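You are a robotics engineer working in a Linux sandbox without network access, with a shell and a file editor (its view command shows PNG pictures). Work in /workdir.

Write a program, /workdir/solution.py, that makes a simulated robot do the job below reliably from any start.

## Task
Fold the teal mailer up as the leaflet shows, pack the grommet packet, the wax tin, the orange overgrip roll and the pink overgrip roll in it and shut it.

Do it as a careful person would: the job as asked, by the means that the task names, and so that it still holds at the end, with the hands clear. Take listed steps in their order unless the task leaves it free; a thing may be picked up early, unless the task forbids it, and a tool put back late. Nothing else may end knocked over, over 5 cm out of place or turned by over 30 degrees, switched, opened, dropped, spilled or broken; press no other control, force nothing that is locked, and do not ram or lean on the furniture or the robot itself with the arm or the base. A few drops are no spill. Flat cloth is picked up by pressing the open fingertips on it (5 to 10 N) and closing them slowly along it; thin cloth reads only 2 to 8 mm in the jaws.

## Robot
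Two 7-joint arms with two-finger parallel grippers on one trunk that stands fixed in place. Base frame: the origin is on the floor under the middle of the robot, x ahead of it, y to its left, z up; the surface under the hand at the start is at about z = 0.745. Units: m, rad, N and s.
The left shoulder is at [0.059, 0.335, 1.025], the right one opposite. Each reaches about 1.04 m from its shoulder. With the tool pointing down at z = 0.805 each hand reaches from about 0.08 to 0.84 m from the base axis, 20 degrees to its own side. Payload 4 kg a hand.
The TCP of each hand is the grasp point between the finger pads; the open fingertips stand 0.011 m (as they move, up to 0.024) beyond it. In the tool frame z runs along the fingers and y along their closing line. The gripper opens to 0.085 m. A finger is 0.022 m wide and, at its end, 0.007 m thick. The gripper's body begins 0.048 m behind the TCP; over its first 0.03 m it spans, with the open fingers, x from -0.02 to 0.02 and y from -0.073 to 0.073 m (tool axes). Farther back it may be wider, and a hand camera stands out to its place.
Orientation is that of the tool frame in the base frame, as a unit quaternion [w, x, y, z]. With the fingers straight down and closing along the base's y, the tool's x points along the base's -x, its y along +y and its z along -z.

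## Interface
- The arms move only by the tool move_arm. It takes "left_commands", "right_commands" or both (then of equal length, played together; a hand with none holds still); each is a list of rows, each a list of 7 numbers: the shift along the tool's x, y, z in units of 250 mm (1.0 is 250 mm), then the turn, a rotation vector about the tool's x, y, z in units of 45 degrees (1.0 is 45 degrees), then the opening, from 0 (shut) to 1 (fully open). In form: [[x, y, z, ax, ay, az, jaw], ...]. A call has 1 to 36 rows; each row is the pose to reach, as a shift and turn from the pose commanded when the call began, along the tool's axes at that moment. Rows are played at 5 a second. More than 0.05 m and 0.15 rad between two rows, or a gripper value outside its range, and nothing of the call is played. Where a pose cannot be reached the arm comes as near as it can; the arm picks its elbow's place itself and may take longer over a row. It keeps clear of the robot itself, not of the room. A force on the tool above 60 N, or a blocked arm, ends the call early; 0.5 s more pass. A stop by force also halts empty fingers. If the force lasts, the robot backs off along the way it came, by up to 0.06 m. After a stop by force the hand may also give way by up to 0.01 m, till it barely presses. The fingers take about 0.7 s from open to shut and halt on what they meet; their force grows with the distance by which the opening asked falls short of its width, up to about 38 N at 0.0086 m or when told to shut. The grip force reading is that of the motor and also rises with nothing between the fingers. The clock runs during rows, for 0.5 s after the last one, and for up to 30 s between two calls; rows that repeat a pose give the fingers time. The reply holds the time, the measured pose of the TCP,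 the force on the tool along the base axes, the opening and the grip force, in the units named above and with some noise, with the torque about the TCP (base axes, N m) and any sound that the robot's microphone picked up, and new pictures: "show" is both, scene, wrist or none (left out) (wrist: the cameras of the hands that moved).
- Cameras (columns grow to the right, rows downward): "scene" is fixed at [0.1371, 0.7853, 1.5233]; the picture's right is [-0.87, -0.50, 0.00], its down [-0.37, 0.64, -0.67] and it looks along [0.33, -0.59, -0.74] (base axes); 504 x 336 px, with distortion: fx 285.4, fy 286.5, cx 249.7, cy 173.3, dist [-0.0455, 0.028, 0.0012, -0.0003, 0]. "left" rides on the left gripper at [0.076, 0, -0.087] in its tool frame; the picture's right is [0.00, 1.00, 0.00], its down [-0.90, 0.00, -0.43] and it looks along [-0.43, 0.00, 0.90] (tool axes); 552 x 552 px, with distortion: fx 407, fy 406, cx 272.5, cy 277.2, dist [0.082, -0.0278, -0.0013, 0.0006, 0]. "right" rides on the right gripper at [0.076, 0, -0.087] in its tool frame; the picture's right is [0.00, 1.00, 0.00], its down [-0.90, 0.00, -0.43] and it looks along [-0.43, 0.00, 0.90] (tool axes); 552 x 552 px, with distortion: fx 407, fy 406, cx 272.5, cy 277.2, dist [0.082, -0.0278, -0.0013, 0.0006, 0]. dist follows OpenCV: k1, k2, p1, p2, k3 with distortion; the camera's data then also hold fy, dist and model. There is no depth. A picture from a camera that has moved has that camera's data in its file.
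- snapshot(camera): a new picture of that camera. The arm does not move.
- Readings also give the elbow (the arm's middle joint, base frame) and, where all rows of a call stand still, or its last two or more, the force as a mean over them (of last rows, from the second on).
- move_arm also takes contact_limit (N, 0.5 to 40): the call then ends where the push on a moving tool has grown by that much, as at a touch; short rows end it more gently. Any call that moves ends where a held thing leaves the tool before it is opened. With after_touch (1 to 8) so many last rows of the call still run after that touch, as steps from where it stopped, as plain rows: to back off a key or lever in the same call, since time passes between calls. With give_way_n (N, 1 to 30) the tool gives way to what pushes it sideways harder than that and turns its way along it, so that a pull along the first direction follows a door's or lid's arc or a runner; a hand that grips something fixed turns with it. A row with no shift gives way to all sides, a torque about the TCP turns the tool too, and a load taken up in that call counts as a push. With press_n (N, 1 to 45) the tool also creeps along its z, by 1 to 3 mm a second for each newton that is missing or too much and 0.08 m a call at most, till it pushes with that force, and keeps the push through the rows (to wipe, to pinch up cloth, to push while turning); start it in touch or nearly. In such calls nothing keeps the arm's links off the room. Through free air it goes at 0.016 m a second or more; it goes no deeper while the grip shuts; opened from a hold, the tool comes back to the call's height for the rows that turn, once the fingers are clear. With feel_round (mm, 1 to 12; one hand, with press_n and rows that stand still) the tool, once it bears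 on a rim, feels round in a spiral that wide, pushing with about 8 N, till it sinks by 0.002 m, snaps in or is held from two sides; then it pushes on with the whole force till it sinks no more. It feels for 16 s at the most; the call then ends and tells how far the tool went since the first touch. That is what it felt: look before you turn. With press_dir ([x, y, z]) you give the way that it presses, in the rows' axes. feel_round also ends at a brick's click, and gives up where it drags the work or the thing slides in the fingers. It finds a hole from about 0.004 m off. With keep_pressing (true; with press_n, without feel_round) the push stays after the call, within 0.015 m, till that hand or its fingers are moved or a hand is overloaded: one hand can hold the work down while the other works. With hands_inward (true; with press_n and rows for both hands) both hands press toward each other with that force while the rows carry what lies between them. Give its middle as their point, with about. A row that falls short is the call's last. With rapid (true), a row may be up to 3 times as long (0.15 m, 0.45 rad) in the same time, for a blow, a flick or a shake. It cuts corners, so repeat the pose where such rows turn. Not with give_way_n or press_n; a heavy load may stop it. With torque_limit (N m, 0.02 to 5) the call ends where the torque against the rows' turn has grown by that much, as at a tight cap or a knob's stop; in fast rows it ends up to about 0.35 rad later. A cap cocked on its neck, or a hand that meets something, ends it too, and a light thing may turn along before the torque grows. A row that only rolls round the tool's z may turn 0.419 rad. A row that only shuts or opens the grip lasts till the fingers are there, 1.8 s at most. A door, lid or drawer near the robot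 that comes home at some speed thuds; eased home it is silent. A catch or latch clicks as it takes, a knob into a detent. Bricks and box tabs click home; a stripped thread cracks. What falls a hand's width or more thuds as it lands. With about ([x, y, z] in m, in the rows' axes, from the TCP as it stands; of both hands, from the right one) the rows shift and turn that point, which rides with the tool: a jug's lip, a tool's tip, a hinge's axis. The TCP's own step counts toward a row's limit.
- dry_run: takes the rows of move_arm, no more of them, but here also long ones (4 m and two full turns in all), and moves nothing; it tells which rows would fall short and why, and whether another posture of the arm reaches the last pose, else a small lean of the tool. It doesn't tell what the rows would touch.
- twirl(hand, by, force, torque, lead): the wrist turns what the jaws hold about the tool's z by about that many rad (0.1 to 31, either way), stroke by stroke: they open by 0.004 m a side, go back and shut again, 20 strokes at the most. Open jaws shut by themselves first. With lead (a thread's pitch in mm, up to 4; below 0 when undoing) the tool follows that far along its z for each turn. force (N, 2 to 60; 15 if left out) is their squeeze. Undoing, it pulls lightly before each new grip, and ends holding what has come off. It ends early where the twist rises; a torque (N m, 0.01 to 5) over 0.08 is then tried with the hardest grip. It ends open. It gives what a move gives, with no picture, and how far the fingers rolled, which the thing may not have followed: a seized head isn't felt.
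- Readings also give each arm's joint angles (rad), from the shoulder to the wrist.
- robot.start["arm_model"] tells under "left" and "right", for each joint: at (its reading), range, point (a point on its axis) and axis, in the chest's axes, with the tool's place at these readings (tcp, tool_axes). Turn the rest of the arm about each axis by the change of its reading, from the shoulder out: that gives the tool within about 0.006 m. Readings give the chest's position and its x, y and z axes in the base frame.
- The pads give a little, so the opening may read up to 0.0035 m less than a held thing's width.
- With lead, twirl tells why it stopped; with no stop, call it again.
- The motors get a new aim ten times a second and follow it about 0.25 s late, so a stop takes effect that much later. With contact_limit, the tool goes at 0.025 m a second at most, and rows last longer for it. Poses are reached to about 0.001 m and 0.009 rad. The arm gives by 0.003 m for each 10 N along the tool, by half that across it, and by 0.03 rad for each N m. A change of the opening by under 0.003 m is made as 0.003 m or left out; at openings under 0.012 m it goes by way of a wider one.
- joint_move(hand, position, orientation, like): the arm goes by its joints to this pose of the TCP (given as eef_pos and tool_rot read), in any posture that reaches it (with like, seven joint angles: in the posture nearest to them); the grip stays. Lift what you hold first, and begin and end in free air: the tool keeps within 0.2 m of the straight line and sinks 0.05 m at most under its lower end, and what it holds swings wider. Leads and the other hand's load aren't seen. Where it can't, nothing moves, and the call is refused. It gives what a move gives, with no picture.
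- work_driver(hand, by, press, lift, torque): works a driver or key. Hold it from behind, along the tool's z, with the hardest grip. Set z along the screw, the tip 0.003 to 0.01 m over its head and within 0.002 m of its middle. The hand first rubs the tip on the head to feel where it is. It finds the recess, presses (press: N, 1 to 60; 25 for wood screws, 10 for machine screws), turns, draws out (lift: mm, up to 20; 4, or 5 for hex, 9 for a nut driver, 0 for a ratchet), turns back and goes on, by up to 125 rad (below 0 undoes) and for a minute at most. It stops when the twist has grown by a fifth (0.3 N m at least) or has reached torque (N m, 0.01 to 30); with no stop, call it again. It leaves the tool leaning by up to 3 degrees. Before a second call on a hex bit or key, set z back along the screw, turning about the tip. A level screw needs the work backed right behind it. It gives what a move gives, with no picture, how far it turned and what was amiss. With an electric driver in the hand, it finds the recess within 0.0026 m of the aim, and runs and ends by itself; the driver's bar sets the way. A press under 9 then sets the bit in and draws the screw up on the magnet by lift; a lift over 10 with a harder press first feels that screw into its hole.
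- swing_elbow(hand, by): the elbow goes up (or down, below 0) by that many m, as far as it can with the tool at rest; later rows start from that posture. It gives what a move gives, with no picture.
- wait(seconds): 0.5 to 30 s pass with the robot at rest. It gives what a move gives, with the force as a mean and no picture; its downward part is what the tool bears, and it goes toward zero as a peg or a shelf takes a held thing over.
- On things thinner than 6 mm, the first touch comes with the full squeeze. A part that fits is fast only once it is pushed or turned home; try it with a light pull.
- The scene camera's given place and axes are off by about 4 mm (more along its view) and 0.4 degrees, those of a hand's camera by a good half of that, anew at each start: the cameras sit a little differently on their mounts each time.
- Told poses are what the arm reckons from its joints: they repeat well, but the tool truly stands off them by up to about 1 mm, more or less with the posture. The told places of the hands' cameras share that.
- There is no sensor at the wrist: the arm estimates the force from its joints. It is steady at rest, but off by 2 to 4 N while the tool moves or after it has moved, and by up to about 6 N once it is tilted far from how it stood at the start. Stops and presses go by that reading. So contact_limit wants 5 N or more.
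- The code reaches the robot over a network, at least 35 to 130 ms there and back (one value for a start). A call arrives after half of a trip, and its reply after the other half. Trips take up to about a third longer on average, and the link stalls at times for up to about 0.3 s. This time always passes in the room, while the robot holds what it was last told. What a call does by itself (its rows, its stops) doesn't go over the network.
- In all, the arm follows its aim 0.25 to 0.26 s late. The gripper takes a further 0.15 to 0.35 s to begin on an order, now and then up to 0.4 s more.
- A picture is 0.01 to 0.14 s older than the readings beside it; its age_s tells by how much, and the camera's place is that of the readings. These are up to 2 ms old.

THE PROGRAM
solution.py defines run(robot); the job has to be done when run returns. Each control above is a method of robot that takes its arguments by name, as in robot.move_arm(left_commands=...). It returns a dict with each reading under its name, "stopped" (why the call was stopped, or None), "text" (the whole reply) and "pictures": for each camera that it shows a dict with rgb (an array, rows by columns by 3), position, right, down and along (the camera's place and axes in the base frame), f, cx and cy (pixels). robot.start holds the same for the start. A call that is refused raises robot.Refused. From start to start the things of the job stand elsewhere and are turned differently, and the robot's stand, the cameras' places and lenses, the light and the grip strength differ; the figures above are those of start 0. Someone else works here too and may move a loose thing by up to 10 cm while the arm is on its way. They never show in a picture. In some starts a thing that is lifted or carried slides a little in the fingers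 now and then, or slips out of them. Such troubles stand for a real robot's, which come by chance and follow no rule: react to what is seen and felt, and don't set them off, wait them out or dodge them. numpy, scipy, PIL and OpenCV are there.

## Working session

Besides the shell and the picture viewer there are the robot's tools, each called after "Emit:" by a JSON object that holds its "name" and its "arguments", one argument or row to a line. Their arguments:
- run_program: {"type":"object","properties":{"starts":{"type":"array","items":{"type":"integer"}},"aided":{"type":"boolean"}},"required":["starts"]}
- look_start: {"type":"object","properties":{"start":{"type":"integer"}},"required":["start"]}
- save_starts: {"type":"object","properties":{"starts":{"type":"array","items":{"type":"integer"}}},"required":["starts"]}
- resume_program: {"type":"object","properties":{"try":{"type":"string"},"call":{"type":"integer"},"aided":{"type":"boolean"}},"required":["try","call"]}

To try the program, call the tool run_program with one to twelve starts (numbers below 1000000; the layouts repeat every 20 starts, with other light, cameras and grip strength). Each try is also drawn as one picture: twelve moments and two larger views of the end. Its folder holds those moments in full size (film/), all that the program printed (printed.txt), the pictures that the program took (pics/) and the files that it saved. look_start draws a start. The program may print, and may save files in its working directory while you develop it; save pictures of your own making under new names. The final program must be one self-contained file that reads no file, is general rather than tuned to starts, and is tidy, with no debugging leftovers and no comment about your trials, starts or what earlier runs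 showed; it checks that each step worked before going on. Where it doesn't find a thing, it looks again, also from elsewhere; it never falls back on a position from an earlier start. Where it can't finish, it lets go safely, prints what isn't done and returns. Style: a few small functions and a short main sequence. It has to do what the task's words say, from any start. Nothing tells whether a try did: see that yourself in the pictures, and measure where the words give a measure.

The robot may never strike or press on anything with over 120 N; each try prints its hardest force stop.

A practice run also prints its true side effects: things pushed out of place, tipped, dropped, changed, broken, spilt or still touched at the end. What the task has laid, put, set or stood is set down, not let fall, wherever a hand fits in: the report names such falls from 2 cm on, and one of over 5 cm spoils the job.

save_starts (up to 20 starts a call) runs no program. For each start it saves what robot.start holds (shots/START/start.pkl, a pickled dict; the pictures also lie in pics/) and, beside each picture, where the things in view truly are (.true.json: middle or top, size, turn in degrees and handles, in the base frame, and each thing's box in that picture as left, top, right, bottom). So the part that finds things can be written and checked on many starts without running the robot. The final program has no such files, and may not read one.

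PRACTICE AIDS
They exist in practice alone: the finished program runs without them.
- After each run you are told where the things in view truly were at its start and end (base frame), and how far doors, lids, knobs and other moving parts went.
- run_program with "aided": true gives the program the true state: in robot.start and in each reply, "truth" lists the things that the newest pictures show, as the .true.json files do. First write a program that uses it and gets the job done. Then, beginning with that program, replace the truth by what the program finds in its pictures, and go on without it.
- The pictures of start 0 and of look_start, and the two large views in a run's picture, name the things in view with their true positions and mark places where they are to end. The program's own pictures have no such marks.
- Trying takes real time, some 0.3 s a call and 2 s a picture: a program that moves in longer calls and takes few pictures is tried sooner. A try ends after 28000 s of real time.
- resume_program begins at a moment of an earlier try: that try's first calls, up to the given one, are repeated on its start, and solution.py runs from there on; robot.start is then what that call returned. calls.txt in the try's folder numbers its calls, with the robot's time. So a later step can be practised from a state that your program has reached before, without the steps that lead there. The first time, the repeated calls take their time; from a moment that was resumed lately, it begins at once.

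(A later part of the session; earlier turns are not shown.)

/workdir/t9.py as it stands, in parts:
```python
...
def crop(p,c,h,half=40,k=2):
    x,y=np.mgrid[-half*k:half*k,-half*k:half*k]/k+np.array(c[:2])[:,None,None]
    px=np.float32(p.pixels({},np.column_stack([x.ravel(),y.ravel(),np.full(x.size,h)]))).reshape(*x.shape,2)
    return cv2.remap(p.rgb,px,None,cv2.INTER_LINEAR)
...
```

```bash
cd /workdir && W=400 ./lg 059_start6 '.' | sed 's/ q\[[^]]*\]//'; ls runs/059_start6/pics; cat v
```

```text
--- 059_start6
variant {}
#4 look:567 L[-112 -53 304] d[0 -0.1 0] g0 F[-1 0 -1] R[122 -57 298] d[0.6 -0.7 -1] g0 F[2 0 -2]
==look #8 t=360 cpu=0.4 TRUE x=449 y=313 yaw=-81 lbe=83 lfe=78 lW=6 lT=4 lI=17 rbe=82 rfe=78 rO=42 rT=5 rI=16 | ERR x+1.8 y+0.0 yaw+0.4 rT-3.4
 joints [-1.758, 0.808, -1.908, 1.817, 0.403, 1.288, 2.271] [-0.0091, 0.6221, 1.32] [0.248, 0.686, -1.168, 1.337, 0.648, 1.023, 1.894] [0.3158, -0.275, 1.3541]
#9 raise_side:832 L[-224 0 64] d[0.1 0.5 0.3] g21 F[-1 -1 0] R[109 5 100] d[0.3 0.8 0] g78 F[1 1 -1] TRUE x=449 y=313 yaw=-81 lbe=83 lfe=78 lW=6 lO=43 lT=4 lI=17 rbe=82 rfe=78 rO=42 rT=5 rI=16
#13 raise_side:834 L[-184 0 43] d[0.3 0 0.5] g21 F[-2 0 0] R[109 4 81] d[0.3 -0.1 0.3] g78 F[0 2 -2] TRUE x=449 y=313 yaw=-81 lbe=83 lfe=78 lW=6 lO=43 lT=4 lI=17 rbe=82 rfe=78 rO=42 rT=5 rI=16
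#14 raise_side:835 L[-141 0 67] d[-0.7 0 0.3] g30 F[-1 0 -1] R[101 1 55] d[0.3 0.2 0.6] g22 F[1 1 1] TRUE x=451 y=312 yaw=-80 lbe=83 lfe=79 lW=6 lO=66 lT=5 lI=17 rbe=90 rfe=78 rO=42 rT=5 rI=16
#15 raise_side:837 R[101 6 45] d[-0.4 5.9 15.8] g14 F[6 0 19] TRUE x=453 y=311 yaw=-79 lbe=83 lfe=79 lW=6 lO=66 lT=5 lI=17 rbe=91 rfe=78 rO=41 rT=5 rI=16
#16 raise_side:841 L[-111 0 65] d[-1 0.3 0.8] g46 F[-3 1 0] Rhold F[4 2 10] TRUE x=453 y=311 yaw=-79 lbe=83 lfe=88 lW=-4 lO=87 lT=8 lI=21 rbe=91 rfe=78 rO=41 rT=5 rI=16
#17 crease_top:853 L[-96 0 53] d[-0.7 0.5 6.9] g48 F[-3 0 14] Rhold F[2 0 9] TRUE x=453 y=311 yaw=-79 lbe=83 lfe=93 lW=-4 lO=90 lT=19 lI=60 rbe=92 rfe=78 rO=41 rT=5 rI=16
#18 crease_top:854 R[102 0 52] d[0.6 0 0] g13 F[0 2 -3] TRUE x=453 y=311 yaw=-79 lbe=93 lfe=93 lW=-4 lO=91 lT=16 lI=68 rbe=82 rfe=78 rO=41 rT=5 rI=16
#19 crease_top:855 L[-95 1 47] d[0.4 0.9 23.5] g52 F[-2 0 44] Rhold F[0 2 -3] TRUE x=453 y=311 yaw=-79 lbe=94 lfe=93 lW=-4 lO=92 lT=9 lI=82 rbe=82 rfe=78 rO=41 rT=5 rI=16
#20 crease_top:858 R[101 0 30] d[-0.3 0.2 -0.1] g13 F[2 1 -1] TRUE x=453 y=311 yaw=-79 lbe=94 lfe=94 lW=-4 lO=92 lT=9 lI=84 rbe=82 rfe=78 rO=41 rT=5 rI=16
#21 crease_top:859 L[-95 1 49] d[0.6 0.8 9.9] g49 F[0 1 20] Rhold F[2 1 -1] TRUE x=453 y=311 yaw=-79 lbe=94 lfe=94 lW=-4 lO=92 lT=10 lI=84 rbe=82 rfe=78 rO=41 rT=5 rI=16
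229_right.json
229_right.png
230_scene.json
230_scene.png
231_left.json
231_left.png
232_right.json
232_right.png
236_left.json
236_left.png
237_right.json
237_right.png
238_left.json
238_left.png
238_right.json
238_right.png
238_scene.json
238_scene.png
239_scene.json
239_scene.png
240_left.json
240_left.png
241_right.json
241_right.png
242_left.json
242_left.png
242_right.json
242_right.png
242_scene.json
242_scene.png
243_left.json
243_left.png
243_right.json
243_right.png
243_scene.json
243_scene.png
244_right.json
244_right.png
244_scene.json
244_scene.png
245_left.json
245_left.png
245_scene.json
245_scene.png
246_left.json
246_left.png
246_scene.json
246_scene.png
247_right.json
247_right.png
247_scene.json
247_scene.png
248_left.json
248_left.png
248_scene.json
248_scene.png
249_right.json
249_right.png
249_scene.json
249_scene.png
250_left.json
250_left.png
250_scene.json
250_scene.pngcat: v: Is a directory
```

```bash
cd /workdir && python3 -c "
from PIL import Image
import glob
d='runs/059_start6/pics/'
names=['242_right','243_right','244_right','247_right','243_scene','244_scene','245_scene','246_scene']
W=Image.new('RGB',(552*4,552+480),'white')
for i,n in enumerate(names[:4]): W.paste(Image.open(d+n+'.png'),(552*i,0))
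for i,n in enumerate(names[4:]): W.paste(Image.open(d+n+'.png').crop((130,90,314,250)).resize((552,480),Image.LANCZOS),(552*i,552))
W.save('v/a.png')"
```

```text
(no output)
```

View /workdir/v/a.png

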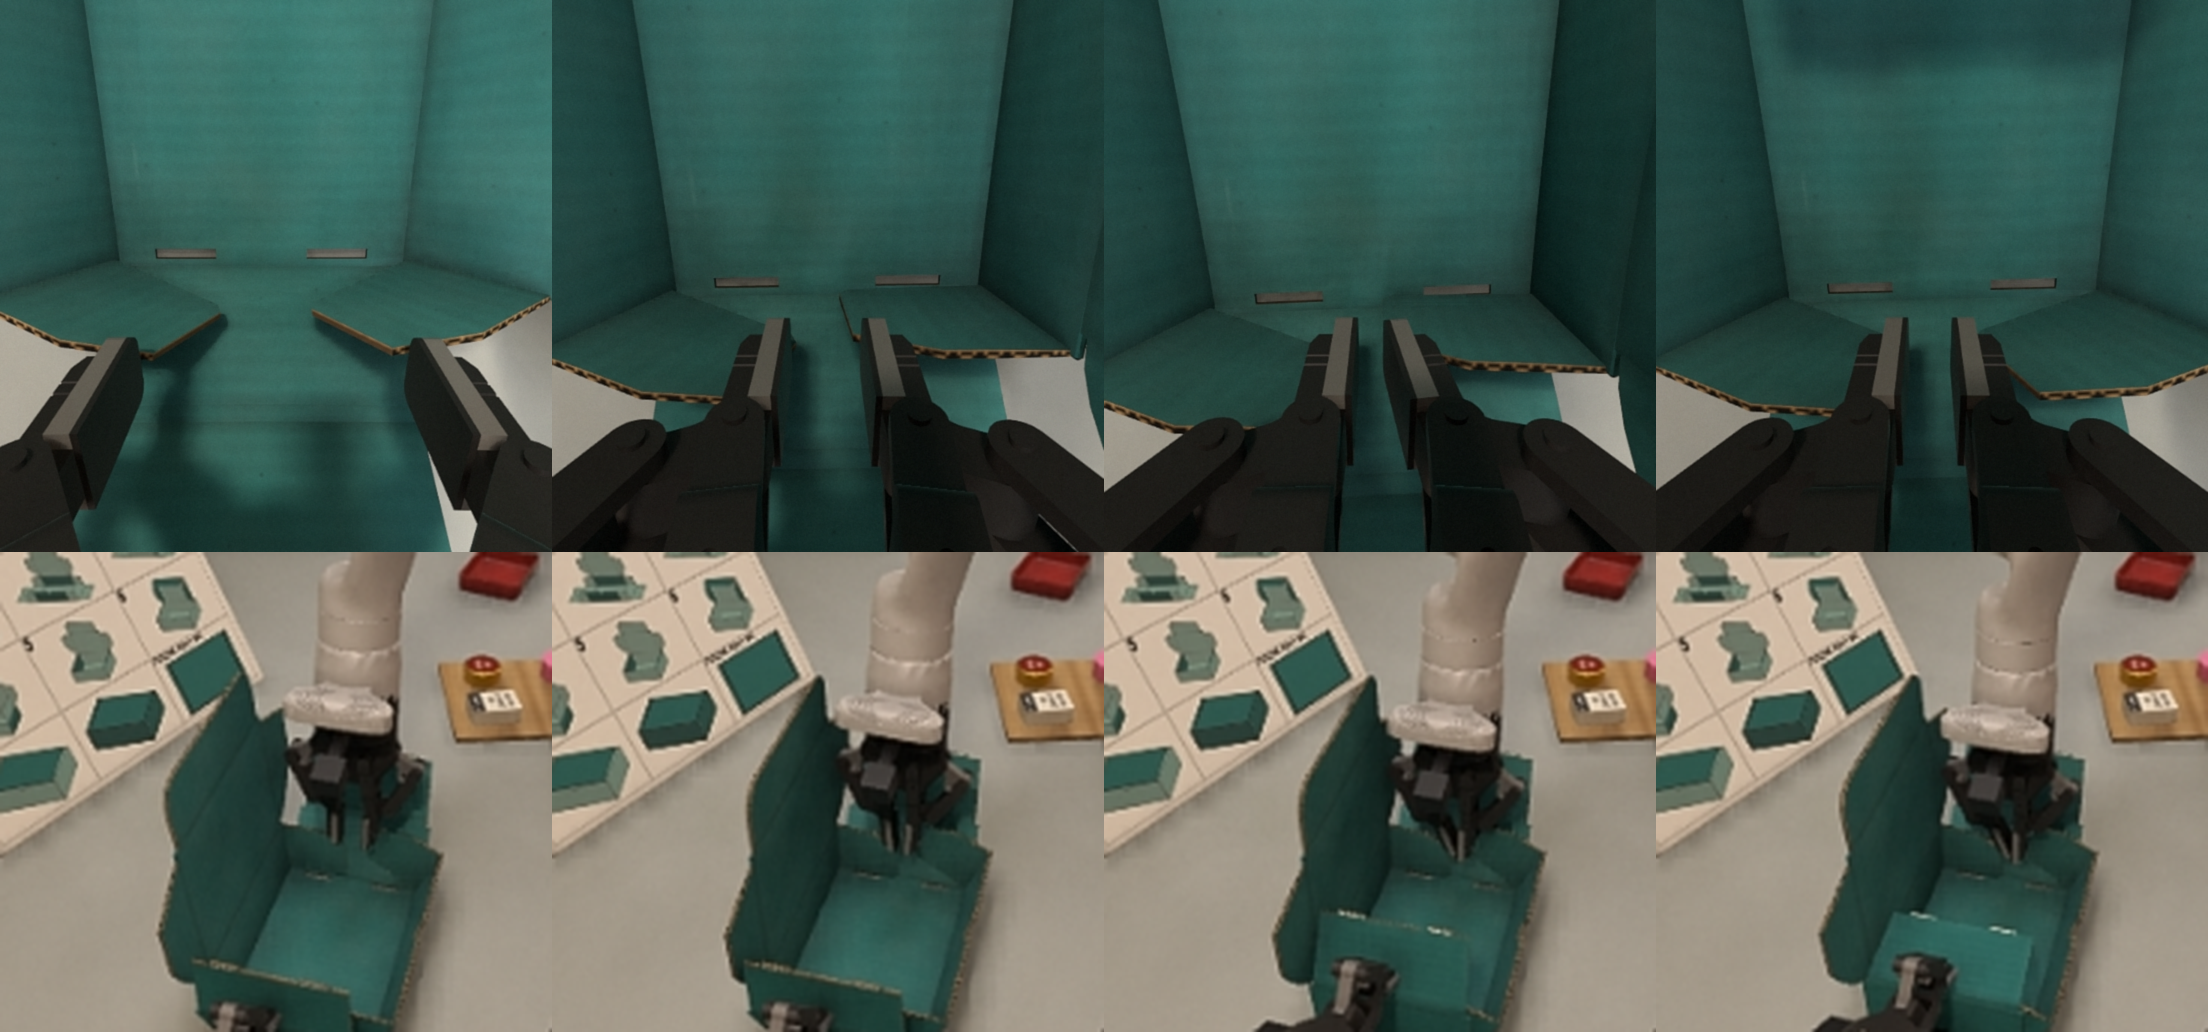

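```bash
cd /workdir && W=250 N=900 ./lg 058_start4 '.' | sed 's/ q\[[^]]*\]//' | awk '/^#233 /{f=1} f' | grep -v -E '^ joints|look:|sight:|pictures_from' | head -120
```

```text
#233 seat_tabs:882 R[98 2 44] d[-3.3 2.2 14] g15 F[-1 2 19]
#234 seat_tabs:884 L[-101 0 16] d[1.7 -0 2.4] g12 F[-1 -2 9] Rhold F[2 -1 18]
#235 seat_tabs:885 L[-104 -1 12] d[0.7 -0.6 -0.9] g18 F[3 -1 0] Rhold F[-1 1 17]
#236 seat_tabs:888 L[-101 -1 13] d[-0.2 -0.5 -0.2] g9 F[2 0 -1] Rhold F[0 0 17]
#237 seat_tabs:884 L[-101 0 16] d[1.8 -0.1 3.2] g12 F[-2 -2 7] Rhold F[2 0 18]
#238 seat_tabs:885 L[-104 0 13] d[0.2 -0.4 0] g18 F[1 -1 0] Rhold F[-1 3 20]
#239 seat_tabs:888 L[-101 0 12] d[-0.4 -0.2 -0.8] g9 F[2 0 0] Rhold F[-1 2 20]
#240 seat_tabs:884 L[-101 0 16] d[1.8 0.3 2.9] g12 F[-2 -3 8] Rhold F[1 2 19]
#241 seat_tabs:885 L[-104 0 13] d[0.4 -0.4 0.2] g18 F[1 0 0] Rhold F[-1 2 18]
#242 seat_tabs:888 L[-101 0 13] d[-0.3 0 -0.2] g9 F[0 -1 -1] Rhold F[-1 2 18]
#243 press_ridge:894 L[-101 -1 86] d[-0.3 -0.6 -0.1] g0 F[1 0 0] Rhold F[-1 2 18]
#244 hold:589 L[-100 0 68] d[-0.1 0.1 -0.4] g0 F[0 -1 2] Rhold F[-1 2 18]
#245 hold:593 L[-100 0 66] d[0.1 0.2 8.9] g0 F[-1 -4 21] Rhold F[-2 3 18] heard: click, click
#246 hold:593 L[-100 0 65] d[0.7 0.1 11.1] g0 F[0 -4 26] Rhold F[-2 3 18]
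#247 hold:593 L[-99 0 65] d[1 0.2 12.1] g0 F[-1 -5 31] Rhold F[-2 3 18]
#248 release:604 L[-100 -1 76] d[0.3 -0.6 -0] g0 F[0 -1 -2] Rhold F[-1 1 19]
#249 release:605 L[-100 0 166] d[-0 0.5 -0.4] g0 F[-1 -1 0] Rhold F[-1 2 18]
#250 release:604 R[101 -1 61] d[-0.2 -0.5 0.2] g13 F[-3 2 1]
#251 release:605 R[107 0 151] d[-0.1 0.2 0.8] g13 F[-1 2 1]
==look #256 t=453 cpu=3.4 TRUE x=455 y=312 yaw=-80 B=55 F=62 L=-1 lbe=81 lfe=90 lW=-4 lO=90 lT=91 lI=19 rbe=81 rfe=87 rO=43 rI=20 | ERR x-0.0 y+1.3 yaw-0.5 B+35.9 F+38.7 lbe+8.8 lW+9.5 lT-69.3 lI+71.6 rfe-7.1
#257 raise_side:832 L[-224 0 65] d[-0.2 -0.1 -0.2] g19 F[2 -1 -3] R[109 4 76] d[-0.2 0.4 -0.4] g8 F[-1 1 3]
#261 raise_side:834 L[-184 -1 43] d[-0.3 -0.7 -0.2] g19 F[2 0 -1] R[109 4 56] d[0.1 -0.1 -0.4] g8 F[-2 2 2]
#262 raise_side:835 L[-141 0 67] d[-0.1 -0.2 -0.2] g30 F[2 1 -4] R[101 2 49] d[0.1 0.8 1.3] g13 F[-1 4 3]
#263 raise_side:837 R[97 3 47] d[-3.9 3.2 17.1] g15 F[0 0 22]
#264 raise_side:841 L[-109 0 65] d[0.8 -0.1 0.7] g46 F[0 -1 -4] Rhold F[0 1 22]
#265 crease_top:853 L[-94 -1 52] d[0 -0.6 -0.2] g41 F[2 1 -2] Rhold F[0 1 22]
#266 crease_top:854 R[101 0 51] d[0.1 0.2 -0.3] g13 F[0 2 4]
#267 crease_top:855 L[-94 0 41] d[-0.3 0.2 0.9] g41 F[4 0 -1] Rhold F[0 2 4]
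#268 crease_top:858 R[97 5 48] d[-4.2 5 18.4] g14 F[-2 4 22]
#269 crease_top:859 L[-94 -1 43] d[-0.1 -0.6 0.2] g41 F[2 1 -4] Rhold F[-2 4 21]
#270 roll_side:906 L[-89 0 34] d[0.2 -0.2 0.4] g29 F[0 0 1] Rhold F[-3 4 21]
#271 squeeze_side:869 L[-88 0 13] d[0 -0.2 -0] g32 F[0 0 0] Rhold F[-3 4 21]
#272 squeeze_side:873 L[-100 0 13] d[-0.7 0.2 -0.1] g9 F[-1 4 0] Rhold F[-3 2 20]
#273 seat_tabs:882 R[97 4 47] d[-4.2 4.1 17.1] g14 F[-3 2 21]
#274 seat_tabs:884 L[-101 0 16] d[2 0.1 2.8] g12 F[-2 -1 8] Rhold F[-1 1 20]
#275 seat_tabs:885 L[-104 0 13] d[0.3 -0.2 0.4] g18 F[1 0 0] Rhold F[-1 4 20]
#276 seat_tabs:888 L[-100 0 13] d[0.1 -0.1 -0.4] g10 F[0 1 1] Rhold F[-2 4 20]
#277 seat_tabs:884 L[-101 0 16] d[2.2 0.1 3] g12 F[1 -1 7] Rhold F[-1 3 20]
#278 seat_tabs:885 L[-104 0 13] d[0.4 -0.1 -0.1] g18 F[1 -2 0] Rhold F[-2 3 19]
#279 seat_tabs:888 L[-101 0 13] d[-0.1 0.1 0.1] g9 F[0 2 4] Rhold F[-2 3 19]
#280 seat_tabs:884 L[-102 0 16] d[1.6 0.1 2.5] g12 F[-2 0 8] Rhold F[1 2 20]
#281 seat_tabs:885 L[-104 0 14] d[0.2 0 0.7] g18 F[-2 -1 1] Rhold F[1 2 19]
#282 seat_tabs:888 L[-101 -1 12] d[-0.1 -0.6 -0.7] g9 F[2 0 -1] Rhold F[0 2 19]
#283 press_ridge:894 L[-101 0 86] d[-0.3 -0.3 -0] g0 F[-1 1 2] Rhold F[-1 3 20]
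#284 hold:589 L[-101 0 68] d[-0.2 -0.5 -0] g0 F[1 0 0] Rhold F[-1 3 20]
#285 hold:593 L[-101 0 65] d[-0.2 -0.1 7.9] g0 F[0 -3 19] Rhold F[-1 4 19]
#286 hold:593 L[-101 0 65] d[-0.1 0 11] g0 F[-1 -4 26] Rhold F[-1 4 19]
#287 release:604 L[-101 0 77] d[-0.1 -0.2 0.6] g0 F[0 1 0] Rhold F[-1 3 20]
#288 release:605 L[-101 -1 166] d[-0.5 -0.7 0.5] g0 F[0 1 0] Rhold F[-1 3 20]
#289 release:604 R[101 0 61] d[-0 -0.3 0.4] g13 F[-2 2 0]
#290 release:605 R[107 0 150] d[-0.3 -0.2 0.2] g13 F[-3 2 2]
==look #295 t=518 cpu=0.4 TRUE x=455 y=314 yaw=-80 B=91 F=91 L=-1 lbe=81 lfe=90 lW=-4 lO=90 lT=89 lI=19 rbe=87 rfe=87 rO=35 rI=20 | ERR x-0.4 y+1.7 yaw-0.9 lbe+8.8 lW+8.9 lI+71.2 rbe-5.7 rfe-7.1 rO+6.6
#296 raise_side:826 L[-32 -5 43] d[0.6 -0.1 -0.4] g0 F[0 0 -1] R[225 0 63] d[-0.2 -0.4 -0.2] g20 F[-2 3 2]
#300 hold:589 L[-33 -5 10] d[0.2 -0.3 -0.1] g0 F[0 -1 0]
#301 hold:593 L[-33 -5 7] d[0.8 -0.3 8.1] g0 F[-1 -5 19]
#302 hold:593 L[-33 -5 7] d[1.3 -0.3 13] g0 F[0 -8 31]
#303 raise_side:829 Lhold F[0 -7 31] R[141 0 67] d[0.5 -0.3 0.3] g31 F[1 2 2]
#304 raise_side:841 Lhold F[0 -7 30] R[110 0 65] d[0.2 -0.3 0.5] g47 F[0 3 3]
#305 crease_top:853 Lhold F[0 -7 30] R[95 0 49] d[0.3 0.2 2.6] g47 F[1 2 7]
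#306 crease_top:854 L[-33 -5 7] d[1.4 0 13] g0 F[0 -7 30]
#307 crease_top:855 Lhold F[0 -7 30] R[93 1 33] d[-2.1 0.6 9.7] g48 F[-2 2 14]
#308 crease_top:858 L[-33 -5 7] d[1.4 0 13] g0 F[0 -7 30]
#309 crease_top:859 Lhold F[-1 -2 3] R[95 0 40] d[-0.1 0.4 0.9] g46 F[-2 3 3] stopped in row 4 (right hand): the held thing left the tool; the commanded pose is now the measured one
#310 back_off:633 L[-34 -5 8] d[0.2 0.1 -0.1] g0 F[-1 -1 2]
#311 back_off:633 L[-67 -4 68] d[0.2 0.6 -0.8] g0 F[0 1 -3]
#312 back_off:633 L[-77 -4 146] d[-0.4 0.5 -0.8] g0 F[1 1 -2]
#313 back_off:633 Lhold F[1 1 -1] R[95 0 39] d[0.1 -0.4 -0.7] g60 F[-1 2 2]
#314 back_off:633 Lhold F[1 1 -2] R[155 0 76] d[-0.1 -0.1 -0.7] g60 F[0 2 1]
#315 back_off:633 Lhold F[0 1 -2] R[172 0 146] d[-0 -0.1 -0.7] g60 F[-2 3 2]
==look #320 t=557 cpu=3.2 TRUE x=455 y=316 yaw=-80 B=91 F=91 L=-1 lbe=81 lfe=90 lW=-4 lO=90 lT=89 lI=90 rbe=87 rfe=88 rO=35 rT=54 rI=22 | ERR x+0.3 y+1.8 yaw-0.8 F+9.2 lbe+8.8 lW+8.3 rbe+3.2 rO+17.2 rT+9.2 rI-9.7
#321 raise_side:826 L[-33 -5 43] d[0 -0.3 -0.2] g0 F[1 0 -4] R[223 0 65] d[-0.4 -0.1 -0.2] g21 F[-1 4 1]
#325 hold:589 L[-33 -5 10] d[0.4 -0.2 -0.4] g0 F[1 1 -2]
#326 hold:593 L[-33 -5 7] d[1 0.2 8] g0 F[3 -1 18]
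#327 hold:593 L[-33 -5 7] d[1.5 0.1 12.4] g0 F[2 -4 28]
#328 raise_side:829 Lhold F[2 -4 28] R[141 0 67] d[0.6 0 0.2] g30 F[-1 4 0]
#329 raise_side:841 Lhold F[2 -4 28] R[110 0 64] d[0.2 0.4 -0.5] g46 F[1 3 3]
#330 crease_top:853 Lhold F[2 -4 28] R[95 0 46] d[0.2 0.1 0.3] g47 F[0 1 3]
#331 crease_top:854 L[-33 -5 7] d[1.5 0.4 12.4] g0 F[2 -4 28]
#332 crease_top:855 Lhold F[2 -3 27] R[93 1 33] d[-2.3 0.6 9.2] g48 F[0 1 17]
#333 crease_top:858 L[-33 -4 7] d[1.6 0.5 12.4] g0 F[2 -3 27]
#334 crease_top:859 Lhold F[1 -1 2] R[95 0 39] d[-0.5 0.3 0.6] g45 F[-2 2 3] stopped in row 4 (right hand): the held thing left the tool; the commanded pose is now the measured one
#335 back_off:633 L[-33 -5 8] d[0.1 0.1 -0] g0 F[1 -1 2]
#336 back_off:633 L[-67 -4 69] d[0 0.4 -0.5] g0 F[1 1 -2]
#337 back_off:633 L[-76 -4 146] d[0 0.3 -1] g0 F[1 0 -2]
#338 back_off:633 Lhold F[1 0 -2] R[95 0 39] d[0.1 -0.2 -0.4] g59 F[0 2 2]
#339 back_off:633 Lhold F[2 0 -2] R[154 -1 77] d[0.2 -0.7 0.1] g59 F[-5 3 1]
#340 back_off:633 Lhold F[1 0 -2] R[171 -1 147] d[0 -0.9 -0.3] g59 F[-2 1 2]
==look #345 t=599 cpu=0.4 TRUE x=455 y=317 yaw=-81 B=91 F=91 L=-1 lbe=81 lfe=90 lW=-4 lO=90 lT=89 lI=90 rbe=87 rfe=88 rO=51 rT=54 rI=22 | ERR x+0.8 y+1.7 yaw+0.0 F+9.7 lbe+8.8 lW+7.7 rbe+3.2 rT+10.1 rI-9.2
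#346 raise_side:826 L[-33 -6 43] d[0.1 -0.8 -0.2] g0 F[0 2 -1] R[223 0 65] d[-0 0.4 -0.1] g21 F[-1 2 2]
#350 hold:589 L[-33 -5 10] d[-0.3 -0.2 -0.5] g0 F[0 0 0]
#351 hold:593 L[-34 -5 7] d[0.4 0.2 8] g0 F[1 -5 17]
#352 hold:593 L[-34 -5 7] d[1.2 0.3 14.2] g0 F[1 -9 32]
#353 raise_side:829 Lhold F[1 -8 32] R[140 0 67] d[0 -0.4 0.3] g31 F[-1 3 -1]
#354 raise_side:841 Lhold F[1 -8 32] R[110 -1 65] d[0.5 -0.8 0.1] g46 F[-1 4 2]
#355 crease_top:853 Lhold F[1 -8 32] R[95 -1 47] d[0.4 -0.6 0.8] g46 F[0 4 3]
#356 crease_top:854 L[-34 -4 7] d[1.1 0.5 14.2] g0 F[1 -8 32]
#357 crease_top:855 Lhold F[1 -8 32] R[93 0 33] d[-1.9 -0.1 9.6] g48 F[-1 0 16]
#358 crease_top:858 L[-34 -4 7] d[1.1 0.6 14.2] g0 F[1 -7 32]
#359 crease_top:859 Lhold F[0 1 3] R[95 0 40] d[-0.2 0.1 0.8] g46 F[-2 1 3] stopped in row 4 (right hand): the held thing left the tool; the commanded pose is now the measured one
#360 back_off:633 L[-35 -4 8] d[-0 -0 -0] g0 F[0 1 2]
#361 back_off:633 L[-67 -4 68] d[0.7 -0.1 -1.1] g0 F[1 -1 0]
#362 back_off:633 L[-77 -4 146] d[0.6 -0.3 -0.7] g0 F[2 -1 -3]
#363 back_off:633 Lhold F[2 -1 -3] R[95 0 39] d[-0.1 -0.3 -0.8] g60 F[-1 3 2]
#364 back_off:633 Lhold F[1 -1 -3] R[155 0 76] d[0.1 -0.6 -0.6] g60 F[-3 2 1]
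#365 back_off:633 Lhold F[2 -1 -3] R[171 0 146] d[-0.1 -0.5 -0.8] g60 F[-1 2 2]
==look #370 t=636 cpu=0.4 TRUE x=456 y=319 yaw=-81 B=91 F=91 L=-1 lbe=81 lfe=90 lW=-4 lO=90 lT=89 lI=91 rbe=87 rfe=88 rO=51 rT=54 rI=22 | ERR x+0.0 y+1.5 yaw-0.1 F+10.0 lbe+8.8 lW+7.3 rbe+3.3 rT+10.6 rI-8.6
#371 raise_side:826 L[-32 -5 43] d[0.7 -0.2 -0.1] g0 F[1 0 -1] R[223 0 65] d[-0.3 -0 -0.3] g20 F[-1 3 2]
#375 hold:589 L[-33 -5 10] d[0.5 0.2 -0.3] g0 F[1 0 -1]
#376 hold:593 L[-33 -5 7] d[0.6 -0.2 8.1] g0 F[0 -6 19]
#377 hold:593 L[-34 -5 7] d[1 -0.3 12.3] g0 F[1 -7 28]
#378 raise_side:829 Lhold F[0 -7 28] R[141 0 67] d[0.1 -0.2 0.1] g30 F[-1 2 2]
#379 raise_side:841 Lhold F[0 -6 28] R[110 0 64] d[-0.2 -0.2 -0.1] g43 F[0 1 0]
#380 crease_top:853 Lhold F[0 -6 28] R[95 0 47] d[0.2 -0.4 1.3] g47 F[-2 1 2]
#381 crease_top:854 L[-33 -5 7] d[1.1 0 12.3] g0 F[0 -6 28]
#382 crease_top:855 Lhold F[0 -6 28] R[94 0 33] d[-1.7 0.2 9.5] g48 F[-3 0 15]
#383 crease_top:858 L[-34 -5 7] d[0.9 0.1 12.3] g0 F[0 -6 28]
#384 crease_top:859 Lhold F[1 -6 28] R[96 0 40] d[1.2 -0.2 1.1] g47 F[1 2 4]
#385 roll_side:906 Lhold F[0 -6 28] R[91 0 35] d[1.4 -0.2 1.4] g29 F[0 1 4]
#386 squeeze_side:869 Lhold F[1 -6 28] R[90 1 18] d[1.7 1 4.7] g32 F[2 2 10]
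#387 squeeze_side:873 Lhold F[0 -5 28] R[101 2 16] d[1 2 3.4] g9 F[0 3 6]
```

```bash
cd /workdir && cat src/3_vision.py; cat off.py
```

```text
# ---------------------------------------------------------------- seeing the mailer

MOUNTS = {f"{camera} camera {k}": spread for camera in SIDE.values() for k, spread in enumerate((2, 2, 3, .25, .25, .25))}
FLAT = dict.fromkeys(HINGES + list(MOUNTS), 0.0) | {"x": 410.0, "y": 220.0, "yaw": -90.0}
PLACE = {"x": 40, "y": 40, "yaw": 15}
PANEL_ENDS = np.cumsum([len(panel.outline) for panel in mailer_panels(FLAT)])


def edge_weights():
    """The matrix that turns the panels' corners into points all along their edges."""
    corners = mailer_shape(FLAT)[0]
    return np.vstack([np.linspace(a, b, int(np.linalg.norm((a - b) @ corners) / 5) + 3)[1:-1]
                      for panel in np.split(np.eye(len(corners)), PANEL_ENDS[:-1])
                      for a, b in zip(panel, np.roll(panel, 1, axis=0))])


EDGES = edge_weights()


def disc(radius):
    return cv2.getStructuringElement(cv2.MORPH_ELLIPSE, (2 * radius + 1,) * 2)


def despeckled(mask, radius):
    return cv2.morphologyEx(np.uint8(mask), cv2.MORPH_OPEN, disc(radius)) > 0


def widened(mask, radius):
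    return cv2.dilate(np.uint8(mask), disc(radius)) > 0


def edge_distance(mask):
    """Each pixel's distance from the mask's edge, negative inside. Narrow slits don't count."""
    mask = cv2.morphologyEx(np.uint8(mask), cv2.MORPH_CLOSE, disc(3))
    outside, inside = (cv2.distanceTransform(m, cv2.DIST_L2, 5) for m in (1 - mask, mask))
    return cv2.GaussianBlur(np.clip(np.where(mask, 0.5 - inside, outside - 0.5), -300, 300), (0, 0), 0.8)


def sample(image, pixels):
    return map_coordinates(image, pixels[:, ::-1].T, order=1)


def table_grey(rgb):
    """How a camera renders the grey of the table, which fills much of this picture."""
    pixels = rgb[::4, ::4].reshape(-1, 3)
    grey = pixels[(pixels.min(1) > 60) & (pixels.max(1) < 1.45 * pixels.min(1))]
    return np.float32(np.median(grey, axis=0) if len(grey) > 200 else 160)


class Picture:
    """A picture freed of distortion and cast, with its teal part and the part that no black gripper hides."""

    def __init__(self, camera, data, grey):
        self.camera = camera
        self.place = 1000 * np.array(data["position"]) - TABLE * Z
        self.axes = np.array([data["right"], data["down"], data["along"]])
        self.lens = np.array([[data["f"], 0, data["cx"]], [0, data["fy"], data["cy"]], [0, 0, 1]])
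        plain = cv2.undistort(np.float32(data["rgb"]), self.lens, np.array(data["dist"]))
        self.rgb = cv2.GaussianBlur(plain, (0, 0), 0.8) / grey
        red, green, blue = np.moveaxis(self.rgb, 2, 0)
        tint = (green + blue) / 2 - red
        self.teal = widened(despeckled(tint > 0.4 * red + 0.05, 1), 2) & (tint > cv2.dilate(tint, disc(2)) / 2)
        dark = despeckled((self.rgb.max(2) < 0.36) & ~self.teal, 2)
        dark[[0, -1]] = dark[:, [0, -1]] = True
        self.clear = ~widened(dark, 7)
        self.distance = edge_distance(self.teal)

    def mounted(self, state):
        """The camera's true place and axes."""
        error = [state.get(f"{self.camera} camera {k}", 0.0) for k in range(6)]
        return self.place + error[:3] @ self.axes, Rotation.from_rotvec(np.radians(error[3:])).as_matrix() @ self.axes

    def pixels(self, state, points):
        place, axes = self.mounted(state)
        seen = (points - place) @ (self.lens @ axes).T
        return seen[:, :2] / np.maximum(seen[:, 2:], 20)

    def points(self, state, pixels, height):
        """Where the pixels' rays meet the level plane of that height."""
        place, axes = self.mounted(state)
        rays = np.column_stack([pixels, np.ones(len(pixels))]) @ np.linalg.inv(self.lens @ axes).T
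        return place + rays * (height - place[2]) / np.minimum(rays[:, 2:], -1e-3)

    def facing(self, shape):
        """The corners of the faces that are turned to the camera; the cut edges are not teal."""
        corners, normals = shape
        return corners + 1.5 * normals * np.sign(np.sum((self.place - corners) * normals, axis=1, keepdims=True))

    def covered(self, state, shape):
        """The part of the picture that the mailer covers."""
        mask = np.zeros(self.teal.shape, np.uint8)
        for face in np.split(np.int32(np.round(16 * self.pixels(state, self.facing(shape)))), PANEL_ENDS[:-1]):
            cv2.fillPoly(mask, [face], 1, shift=4)
        return mask > 0

    def outline(self, state, shape):
        """The edge points that are seen on the mailer's outline."""
        pixels = self.pixels(state, EDGES @ self.facing(shape))
        outside = sample(edge_distance(self.covered(state, shape)), pixels) > -1.1
        return EDGES[outside & (sample(np.float32(self.clear), pixels) > 0.99)]


def outlines(state, pictures):
    shape = mailer_shape(state)
    return {picture: picture.outline(state, shape) for picture in pictures}


def misses(state, chosen):
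    """By how many pixels each chosen point of the outline misses the edge of the teal."""
    shape = mailer_shape(state)
    return np.concatenate([sample(picture.distance, picture.pixels(state, edges @ picture.facing(shape)))
                           for picture, edges in chosen.items()])


def agreement(state, pictures):
    """The part of the mailer's outline that is found in the pictures."""
    miss = misses(state, outlines(state, pictures))
    return np.sum(np.abs(miss) < 2) / max(len(miss), 50)


def cover(state, pictures):
    """How much more teal than else the mailer would cover in the pictures."""
    shape = mailer_shape(state)
    return sum(2 * p.teal[seen].sum() - seen.sum() for p in pictures for seen in [p.covered(state, shape) & p.clear])


def fit(state, pictures, spreads):
    """The nearby state that fits the pictures best. spreads names what may change, and by about how much."""
    def changed(change):
        return state | {name: state[name] + spreads[name] * c for name, c in zip(spreads, change)}
    change, each = np.zeros(len(spreads)), np.eye(len(spreads))
    for tolerance in (20, 14, 10, 7, 5, 3.5, 2.5, 2, 1.5, 1.5):
        chosen = outlines(changed(change), pictures)
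        miss = misses(changed(change), chosen)
        slopes = np.array([(misses(changed(change + 0.01 * one), chosen) - miss) / 0.01 for one in each])
        weighted = slopes / (1 + (miss / tolerance) ** 2) ** 2 / (3 * tolerance) ** 2
        change -= np.linalg.solve(weighted @ slopes.T + each, weighted @ miss + change)
    return changed(change)


def search(state, pictures, hinges=()):
    """The state that covers the teal best, of places all round this one and of all angles of the hinges named."""
    for shift, turn in ((50, 15), (20, 6)):
        state = max((state | {"x": state["x"] + shift * i, "y": state["y"] + shift * j, "yaw": state["yaw"] + turn * k}
                     for i, j, k in product(range(-3, 4), range(-3, 4), range(-2, 3))), key=lambda s: cover(s, pictures))
        for hinge in hinges:
            angles = sorted(range(0, 101, 10), key=lambda angle: abs(angle - state[hinge]))
            state = max((state | {hinge: float(angle)} for angle in angles), key=lambda s: cover(s, pictures))
    return state


# ---------------------------------------------------------------- seeing the things

Thing = namedtuple("Thing", "name width height colour has lacks", defaults=[()])
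GRID = np.mgrid[-44:45, -44:45]


def circle(radius):
    return np.clip(radius + 0.5 - np.hypot(*GRID), 0, 1)


def band(start, end):
    return (np.abs(GRID[0]) <= 20) & (GRID[1] >= start) & (GRID[1] <= end)


# A thing is known by the colour of its top and by the shapes that the top has and lacks.
PACKET = Thing("grommet packet", 40, 22, "plain", [band(-30, 14), band(15, 30)])
TIN = Thing("wax tin", 49, 21, "wine", [circle(20.7), circle(24.3)], [circle(8)])
ROLLS = [Thing(colour + " overgrip roll", 44, 26, colour, [circle(22), circle(8)]) for colour in ("orange", "pink")]
THINGS = {thing.name: thing for thing in (PACKET, TIN, *ROLLS)}


def colours(rgb):
    """Masks of the colours that the things and their board have, wide enough for glare and overexposure."""
    red, green, blue = np.moveaxis(rgb + 0.02, 2, 0)
    reddish, yellowish = (red - green) / (red + green), (green - blue) / (green + blue)
    return {"plain": (np.abs(reddish) < 0.1) & (np.abs(yellowish) < 0.1), "wine": (reddish > -0.06) & (np.abs(yellowish - 0.04) < 0.11),
            "orange": (reddish > 0.08) & (yellowish > 0.15), "pink": (reddish > 0.04) & (yellowish < -0.02),
            "wood": (reddish > 0.02) & (yellowish > 0.07)}


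def grain(image):
    """The edges of an image as complex numbers: the phase is twice their direction, the size grows with their contrast."""
    image = cv2.GaussianBlur(np.float32(image), (0, 0), 0.8)
    return np.sum(np.atleast_3d(np.gradient(image, axis=0) + 1j * np.gradient(image, axis=1)) ** 2, axis=2)


def weighed(image, weights):
    return cv2.filter2D(np.float32(image), -1, np.float32(weights))


def likeness(thing, edges, yaw):
    """For each place of a plan view, how well its edges follow the thing's shapes with that turn."""
    def found(shape):
        wanted = grain(cv2.warpAffine(np.float32(shape), cv2.getRotationMatrix2D((44, 44), float(yaw), 1), shape.shape))
        return np.clip((weighed(edges.real, wanted.real) + weighed(edges.imag, wanted.imag)) / np.abs(wanted).sum(), 0, 1)
    return np.prod([found(shape) for shape in thing.has] + [1 - found(shape) ** 2 for shape in thing.lacks], axis=0) ** 0.5


def locate(thing, picture, state, near=None):
    """The middle of the thing's underside and its turn, in the room; None if the picture does not show it."""
    middle, half = picture.points(state, [[276, 190]], 0)[0], int(0.7 * picture.place[2])
    x, y = np.mgrid[-half:half, -half:half] + middle[:2, None, None]
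    plan = np.column_stack([x.ravel(), y.ravel(), np.full(x.size, thing.height + 6)])
    pixels = np.float32(picture.pixels(state, plan)).reshape(*x.shape, 2)
    rgb = cv2.remap(picture.rgb, pixels, None, cv2.INTER_LINEAR)
    masks, edges, yaw = colours(rgb), grain(np.log(rgb + 0.1)), 0
    edges /= np.abs(edges) + 0.03 ** 2
    coloured = np.clip(weighed(masks[thing.colour], circle(19) / circle(19).sum()) / 0.6, 0, 1)
    for turns in (range(0, 360, 10), range(-6, 7, 2)) if thing is PACKET else ():
        yaw = max((yaw + turn for turn in turns), key=lambda yaw: np.max(coloured * likeness(thing, edges, yaw)))
    score = coloured * likeness(thing, edges, yaw)
    if near is not None:
        score[np.hypot(x - near[0], y - near[1]) < 12] *= 1.25
    best = np.unravel_index(score.argmax(), score.shape)
    if score[best] < 0.66:
        return None
    around = np.abs(np.hypot(x - x[best], y - y[best]) - 40) < 5
    base = 9 if masks["wood"][around].mean() > 0.35 else 0
    return Pose(picture.points(state, [pixels[best]], thing.height + base)[0] - thing.height * Z, about(Z, yaw))


import json,glob,os,time,sys
from PIL import Image
from solution import *
np.set_printoptions(precision=1,suppress=True,linewidth=200)
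def load(f):
    d=json.load(open(f[:-4]+'.json')); d['rgb']=np.array(Image.open(f).convert('RGB')); c=f[:-4].split('_')[-1]; g=os.path.dirname(f)+f'/000_{c}.png'; return Picture(c,d,table_grey(np.array(Image.open(g if os.path.exists(g) else f).convert('RGB'))))
def groups(run):
    "yields (kind,[files]) in order"
    F=sorted(glob.glob(f'runs/{run}/pics/*.png'),key=lambda f:int(os.path.basename(f).split('_')[0])); F=[f for f in F if not os.path.basename(f).startswith('000')]; i=0
    while i<len(F):
        n=3 if 'scene' in F[i] else 2
        yield ('check' if n==3 else 'look',F[i:i+n]); i+=n
def states(run): return [json.loads(l) for l in open(f'runs/{run}/states.txt')]
def draw(p,st,more=()):
    im=np.uint8(np.clip(p.rgb*150,0,255)).copy(); im[~p.clear]//=2
    for s,c in ((st,(255,0,0)),*more):
        sh=mailer_shape(s)
        for face in np.split(np.int32(np.round(16*p.pixels(s,p.facing(sh)))),PANEL_ENDS[:-1]): cv2.polylines(im,[face],True,c,1,cv2.LINE_AA,4)
    return cv2.resize(im,(int(im.shape[1]*552/im.shape[0]),552))
def sheet(ims,name='v/a.png'): Image.fromarray(np.hstack(ims)).save(name)
```

```bash
cd /workdir && W=230 N=900 ./lg 058_start4 '.' | sed 's/ q\[[^]]*\]//' | awk '/^#388 /{f=1} f' | grep -v -E '^ joints|look:|sight:|pictures_from|seat_tabs|hold:|release|press_ridge|drag|back_off|follow' | cut -c1-200 | head -90; cat runs/058_start4/printed.txt
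```

```text
==look #404 t=691 cpu=0.4 TRUE x=458 y=320 yaw=-80 B=91 F=91 L=-1 lbe=81 lfe=90 lW=-4 lO=90 lT=89 lI=91 rbe=87 rfe=90 rO=90 rT=90 rI=89 | ERR x-0.2 y+2.2 yaw-0.5 lbe+8.8 lW+6.8 rbe+3.2
 items grommet 473,-233,20 y76 t0 | wax 499,-153,19 y72 t0 | orange 568,-264,22 y72 t0 | pink 594,-184,22 y92 t0
#409 pinch:619 L[-100 0 37] d[0.4 -0.3 -0.4] g36 F[-1 0 -2]
#410 pinch:620 L[-100 0 37] d[-0.3 0.4 -0.2] g10 F[0 -1 1]
==look #417 t=706 cpu=0.4 TRUE x=439 y=239 yaw=-82 B=91 F=90 L=-1 lbe=81 lfe=90 lW=-4 lO=90 lT=88 lI=91 rbe=87 rfe=90 rO=90 rT=90 rI=89 | ERR x+0.4 y+2.3 yaw-0.1 lbe+8.8 lW+6.3 rbe+3.2
 items grommet 403,-186,20 y78 t0 | wax 426,-105,19 y74 t0 | orange 499,-214,22 y74 t0 | pink 523,-133,22 y94 t0
#418 pack:1025 L[-177 -47 292] d[0.1 -0.1 -0.2] g0 F[2 1 -2]
~~sight #421 grommet packet (array([310.1, -183.6, 9]), -4) true [311, -186, 20, -4.0, 0] err [-0.9 2.4 0]
~~sight #424 grommet packet (array([309.5, -185.3, 9]), -4) true [311, -186, 20, -4.0, 0] err [-1.5 0.7 0]
#425 pick_up:976 R[402 -187 47] d[-0.4 0.3 0.2] g63 F[-1 1 3]
#426 pick_up:977 R[404 -187 20] d[-0.4 0.3 0.7] g63 F[-1 2 1]
#427 pick_up:980 R[404 -187 21] d[-0.1 0.6 1.9] g39 F[0 1 2]
#428 put_in:1010 R[175 -19 53] d[-0.5 -0.2 0.7] g39 F[0 0 1]
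#430 put_in:1012 R[-32 -19 91] d[0.5 0.3 0.9] g39 F[-2 1 2]
#431 put_in:1013 R[-32 -18 48] d[-0 0.6 1.6] g39 F[1 1 2]
#432 set_down:995 R[-32 -19 15] d[-0.1 0.5 4.8] g39 F[-1 1 4] stopped in row 9 (right hand): the force on the tool changed by as much as was asked; the commanded pose now lies on the row's line, as fa
#433 set_down:997 R[-32 -19 15] d[0.1 -0.2 -0.2] g48 F[0 0 1]
#434 set_down:998 R[-32 -19 110] d[0.2 -0 -0.2] g48 F[-2 3 1]
~~sight #437 grommet packet (array([417.5, 273.5, 0]), 98) true [418, 271, 14, 98.0, 0] err [-0.5 2.5 -3]
==look #442 t=744 cpu=0.4 TRUE x=439 y=239 yaw=-82 B=91 F=90 L=-1 lbe=81 lfe=90 lW=-4 lO=90 lT=88 lI=92 rbe=87 rfe=90 rO=90 rT=90 rI=89 | ERR x+0.4 y+2.2 yaw-0.0 lbe+8.8 lW+5.8 rbe+3.2
 items grommet -35,-16,14 y180 t0 | wax 426,-105,19 y74 t0 | orange 499,-214,22 y74 t0 | pink 523,-133,22 y94 t0
#443 pack:1025 L[-177 -48 292] d[-0.1 -0.6 -0.2] g0 F[2 0 -1]
~~sight #446 wax tin (array([393.8, -196.4, 9]), 0) true [394, -198, 19, -8.0, 0] err [-0.2 1.6 0.5]
~~sight #449 wax tin (array([393.7, -196.1, 9]), 0) true [394, -198, 19, -8.0, 0] err [-0.3 1.9 0.5]
#450 pick_up:976 R[425 -113 46] d[-0.5 -0.5 0.3] g72 F[-1 2 2]
#451 pick_up:977 R[426 -106 19] d[-0.3 0.1 0.4] g72 F[-1 0 2]
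#452 pick_up:980 R[426 -106 19] d[-0.9 0 0.1] g37 F[-2 1 2]
==look #460 t=766 cpu=0.4 TRUE x=439 y=239 yaw=-82 B=91 F=90 L=-1 lbe=81 lfe=90 lW=-4 lO=90 lT=88 lI=92 rbe=87 rfe=90 rO=90 rT=90 rI=89 | ERR x+0.5 y+2.4 yaw+0.0 lbe+8.8 lW+5.3 rbe+3.2
 items grommet -35,-16,14 y180 t0 | wax 440,-162,19 y82 t0 | orange 499,-214,22 y74 t0 | pink 523,-133,22 y94 t0
#461 pack:1025 L[-177 -48 292] d[0.2 -0.3 0.1] g0 F[2 1 -1]
~~sight #464 wax tin (array([339.2, -216.8, 9]), 0) true [340, -219, 19, 0.0, 0] err [-0.8 2.2 0.5]
~~sight #467 wax tin (array([339.7, -218.1, 9]), 0) true [340, -219, 19, 0.0, 0] err [-0.3 0.9 0.5]
#468 pick_up:976 R[434 -161 46] d[-0.1 0.3 0.1] g71 F[-2 -1 1]
#469 pick_up:977 R[441 -163 19] d[0.1 -0 -0.3] g71 F[0 0 1]
#470 pick_up:980 R[441 -162 21] d[-0.4 0.5 1.8] g48 F[-2 3 3]
#471 put_in:1010 R[175 27 54] d[-0.2 -0.5 1.5] g48 F[0 2 1]
#473 put_in:1012 R[31 26 91] d[-0.5 -0.7 0.7] g48 F[-2 -1 2]
#474 put_in:1013 R[31 27 48] d[-0.9 0.4 1.7] g48 F[-1 1 1]
#475 set_down:995 R[32 28 16] d[-0.2 0.5 6.2] g48 F[0 0 8]
#476 set_down:997 R[32 27 10] d[-0.4 -0.1 -0.1] g56 F[0 2 2]
#477 set_down:998 R[31 27 110] d[-0.6 0 -0] g56 F[-1 1 1]
~~sight #480 wax tin (array([473.2, 217.4, 0]), 0) true [473, 215, 13, 101.0, 0] err [0.2 2.4 -2.5]
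==look #485 t=802 cpu=0.4 TRUE x=439 y=239 yaw=-82 B=91 F=90 L=-1 lbe=81 lfe=90 lW=-4 lO=90 lT=88 lI=92 rbe=87 rfe=90 rO=90 rT=90 rI=89 | ERR x+0.4 y+2.5 yaw+0.0 lbe+8.8 lW+5.0 rbe+3.2
 items grommet -35,-16,14 y180 t0 | wax 28,30,13 y183 t0 | orange 499,-214,22 y74 t0 | pink 523,-133,22 y94 t0
#486 pack:1025 L[-177 -47 292] d[-0.3 -0.2 -0.5] g0 F[0 0 -1]
~~sight #489 orange overgrip roll (array([296.4, -283.7, 9]), 0) true [297, -285, 22, -8.0, 0] err [-0.6 1.3 0]
~~sight #492 orange overgrip roll (array([295.8, -283.7, 9]), 0) true [297, -285, 22, -8.0, 0] err [-1.2 1.3 0]
#493 pick_up:976 R[499 -214 47] d[-0.2 -0.2 -0.2] g66 F[0 2 2]
#494 pick_up:977 R[500 -215 19] d[-0.1 0 -0.3] g66 F[-1 2 2]
#495 pick_up:980 R[500 -215 20] d[-0.4 0.5 1.2] g40 F[-2 1 2]
#496 put_in:1010 R[337 -120 52] d[162 -93.4 0.1] g32 F[0 0 1] stopped in row 13 (right hand): the held thing left the tool; the commanded pose is now the measured one
==look #504 t=829 cpu=0.4 TRUE x=439 y=239 yaw=-82 B=91 F=90 L=-1 lbe=81 lfe=90 lW=-4 lO=90 lT=88 lI=92 rbe=87 rfe=90 rO=90 rT=90 rI=89 | ERR x+0.5 y+2.5 yaw+0.0 lbe+8.8 lW+4.6 rbe+3.2
 items grommet -35,-16,14 y180 t0 | wax 28,30,13 y183 t0 | orange 380,-146,22 y114 t0 | pink 523,-133,22 y94 t0
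#505 pack:1025 L[-177 -48 292] d[0.1 -0.3 0.2] g0 F[2 1 0]
~~sight #508 orange overgrip roll (array([347 , -156.3, 9]), 0) true [347, -158, 22, 32.0, 0] err [0 1.7 0]
~~sight #511 orange overgrip roll (array([346.2, -156.4, 9]), 0) true [347, -158, 22, 32.0, 0] err [-0.8 1.6 0]
#512 pick_up:976 R[379 -149 47] d[-0.7 -0.2 -0.2] g67 F[-2 1 0]
#513 pick_up:977 R[380 -148 19] d[-0.5 0.1 0.1] g67 F[-1 1 3]
#514 pick_up:980 R[381 -148 20] d[-0.4 -0 0.9] g39 F[0 0 0]
#515 put_in:1010 R[174 -27 53] d[-0.8 0.1 0.7] g38 F[0 0 2]
#517 put_in:1012 R[32 -27 90] d[-0.5 -0 -0.1] g38 F[-1 0 2]
#518 put_in:1013 R[32 -27 46] d[-0.2 0.3 0.3] g38 F[-3 1 1]
#519 set_down:995 R[31 -27 14] d[-0.7 0.4 3.7] g38 F[-2 1 6]
#520 set_down:997 R[31 -27 10] d[-0.6 0.2 -0.3] g52 F[-1 2 2]
#521 set_down:998 R[32 -26 110] d[-0.3 0.8 0.4] g52 F[-1 4 1]
~~sight #524 orange overgrip roll (array([419.3, 209.3, 0]), 0) true [419, 207, 16, 84.0, 0] err [0.3 2.3 -3]
==look #529 t=861 cpu=0.4 TRUE x=439 y=239 yaw=-82 B=91 F=90 L=-1 lbe=81 lfe=90 lW=-4 lO=90 lT=88 lI=92 rbe=87 rfe=90 rO=90 rT=90 rI=89 | ERR x+0.5 y+2.3 yaw+0.1 lbe+8.8 lW+4.3 rbe+3.2 rW+2.5
 items grommet -35,-16,14 y180 t0 | wax 28,30,13 y183 t0 | orange 29,-24,16 y166 t0 | pink 522,-133,22 y94 t0
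#530 pack:1025 L[-176 -47 292] d[0.4 -0.1 -0.2] g0 F[2 0 -1]
~~sight #533 pink overgrip roll (array([379.8, -294.9, 9]), 0) true [380, -296, 22, 12.0, 0] err [-0.2 1.1 0]
~~sight #536 pink overgrip roll (array([379.5, -295.4, 9]), 0) true [380, -296, 22, 12.0, 0] err [-0.5 0.6 0]
#537 pick_up:976 R[516 -140 45] d[-0.5 -0.3 -0.8] g66 F[-2 1 1]
#538 pick_up:977 R[522 -135 19] d[-0.9 0.2 -0.1] g66 F[-1 3 0]
#539 pick_up:980 R[522 -134 20] d[-0.7 0.5 0.8] g39 F[-1 0 4]
#540 put_in:1010 R[466 -107 52] d[291.2 -144.9 -0.2] g32 F[-2 1 1] stopped in row 6 (right hand): the held thing left the tool; the commanded pose is now the measured one
==look #548 t=883 cpu=0.4 TRUE x=439 y=239 yaw=-82 B=91 F=90 L=-1 lbe=81 lfe=90 lW=-4 lO=90 lT=88 lI=92 rbe=87 rfe=90 rO=90 rT=90 rI=89 | ERR x+0.3 y+2.3 yaw+0.1 lbe+8.8 lW+4.1 rbe+3.2 rW+2.5
 items grommet -35,-16,14 y180 t0 | wax 28,30,13 y183 t0 | orange 29,-24,16 y166 t0 | pink 512,-129,22 y102 t0
Setback in 'roll_side': stopped in row 4 (right hand): the held thing left the tool; the commanded pose is now the measured one.
Setback in 'roll_side': stopped in row 4 (right hand): the held thing left the tool; the commanded pose is now the measured one.
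Setback in 'roll_side': stopped in row 4 (right hand): the held thing left the tool; the commanded pose is now the measured one.
Setback in 'pack': the fingers missed the wax tin.
Setback in 'pack': stopped in row 13 (right hand): the held thing left the tool; the commanded pose is now the measured one.
Setback in 'pack': stopped in row 6 (right hand): the held thing left the tool; the commanded pose is now the measured one.
```

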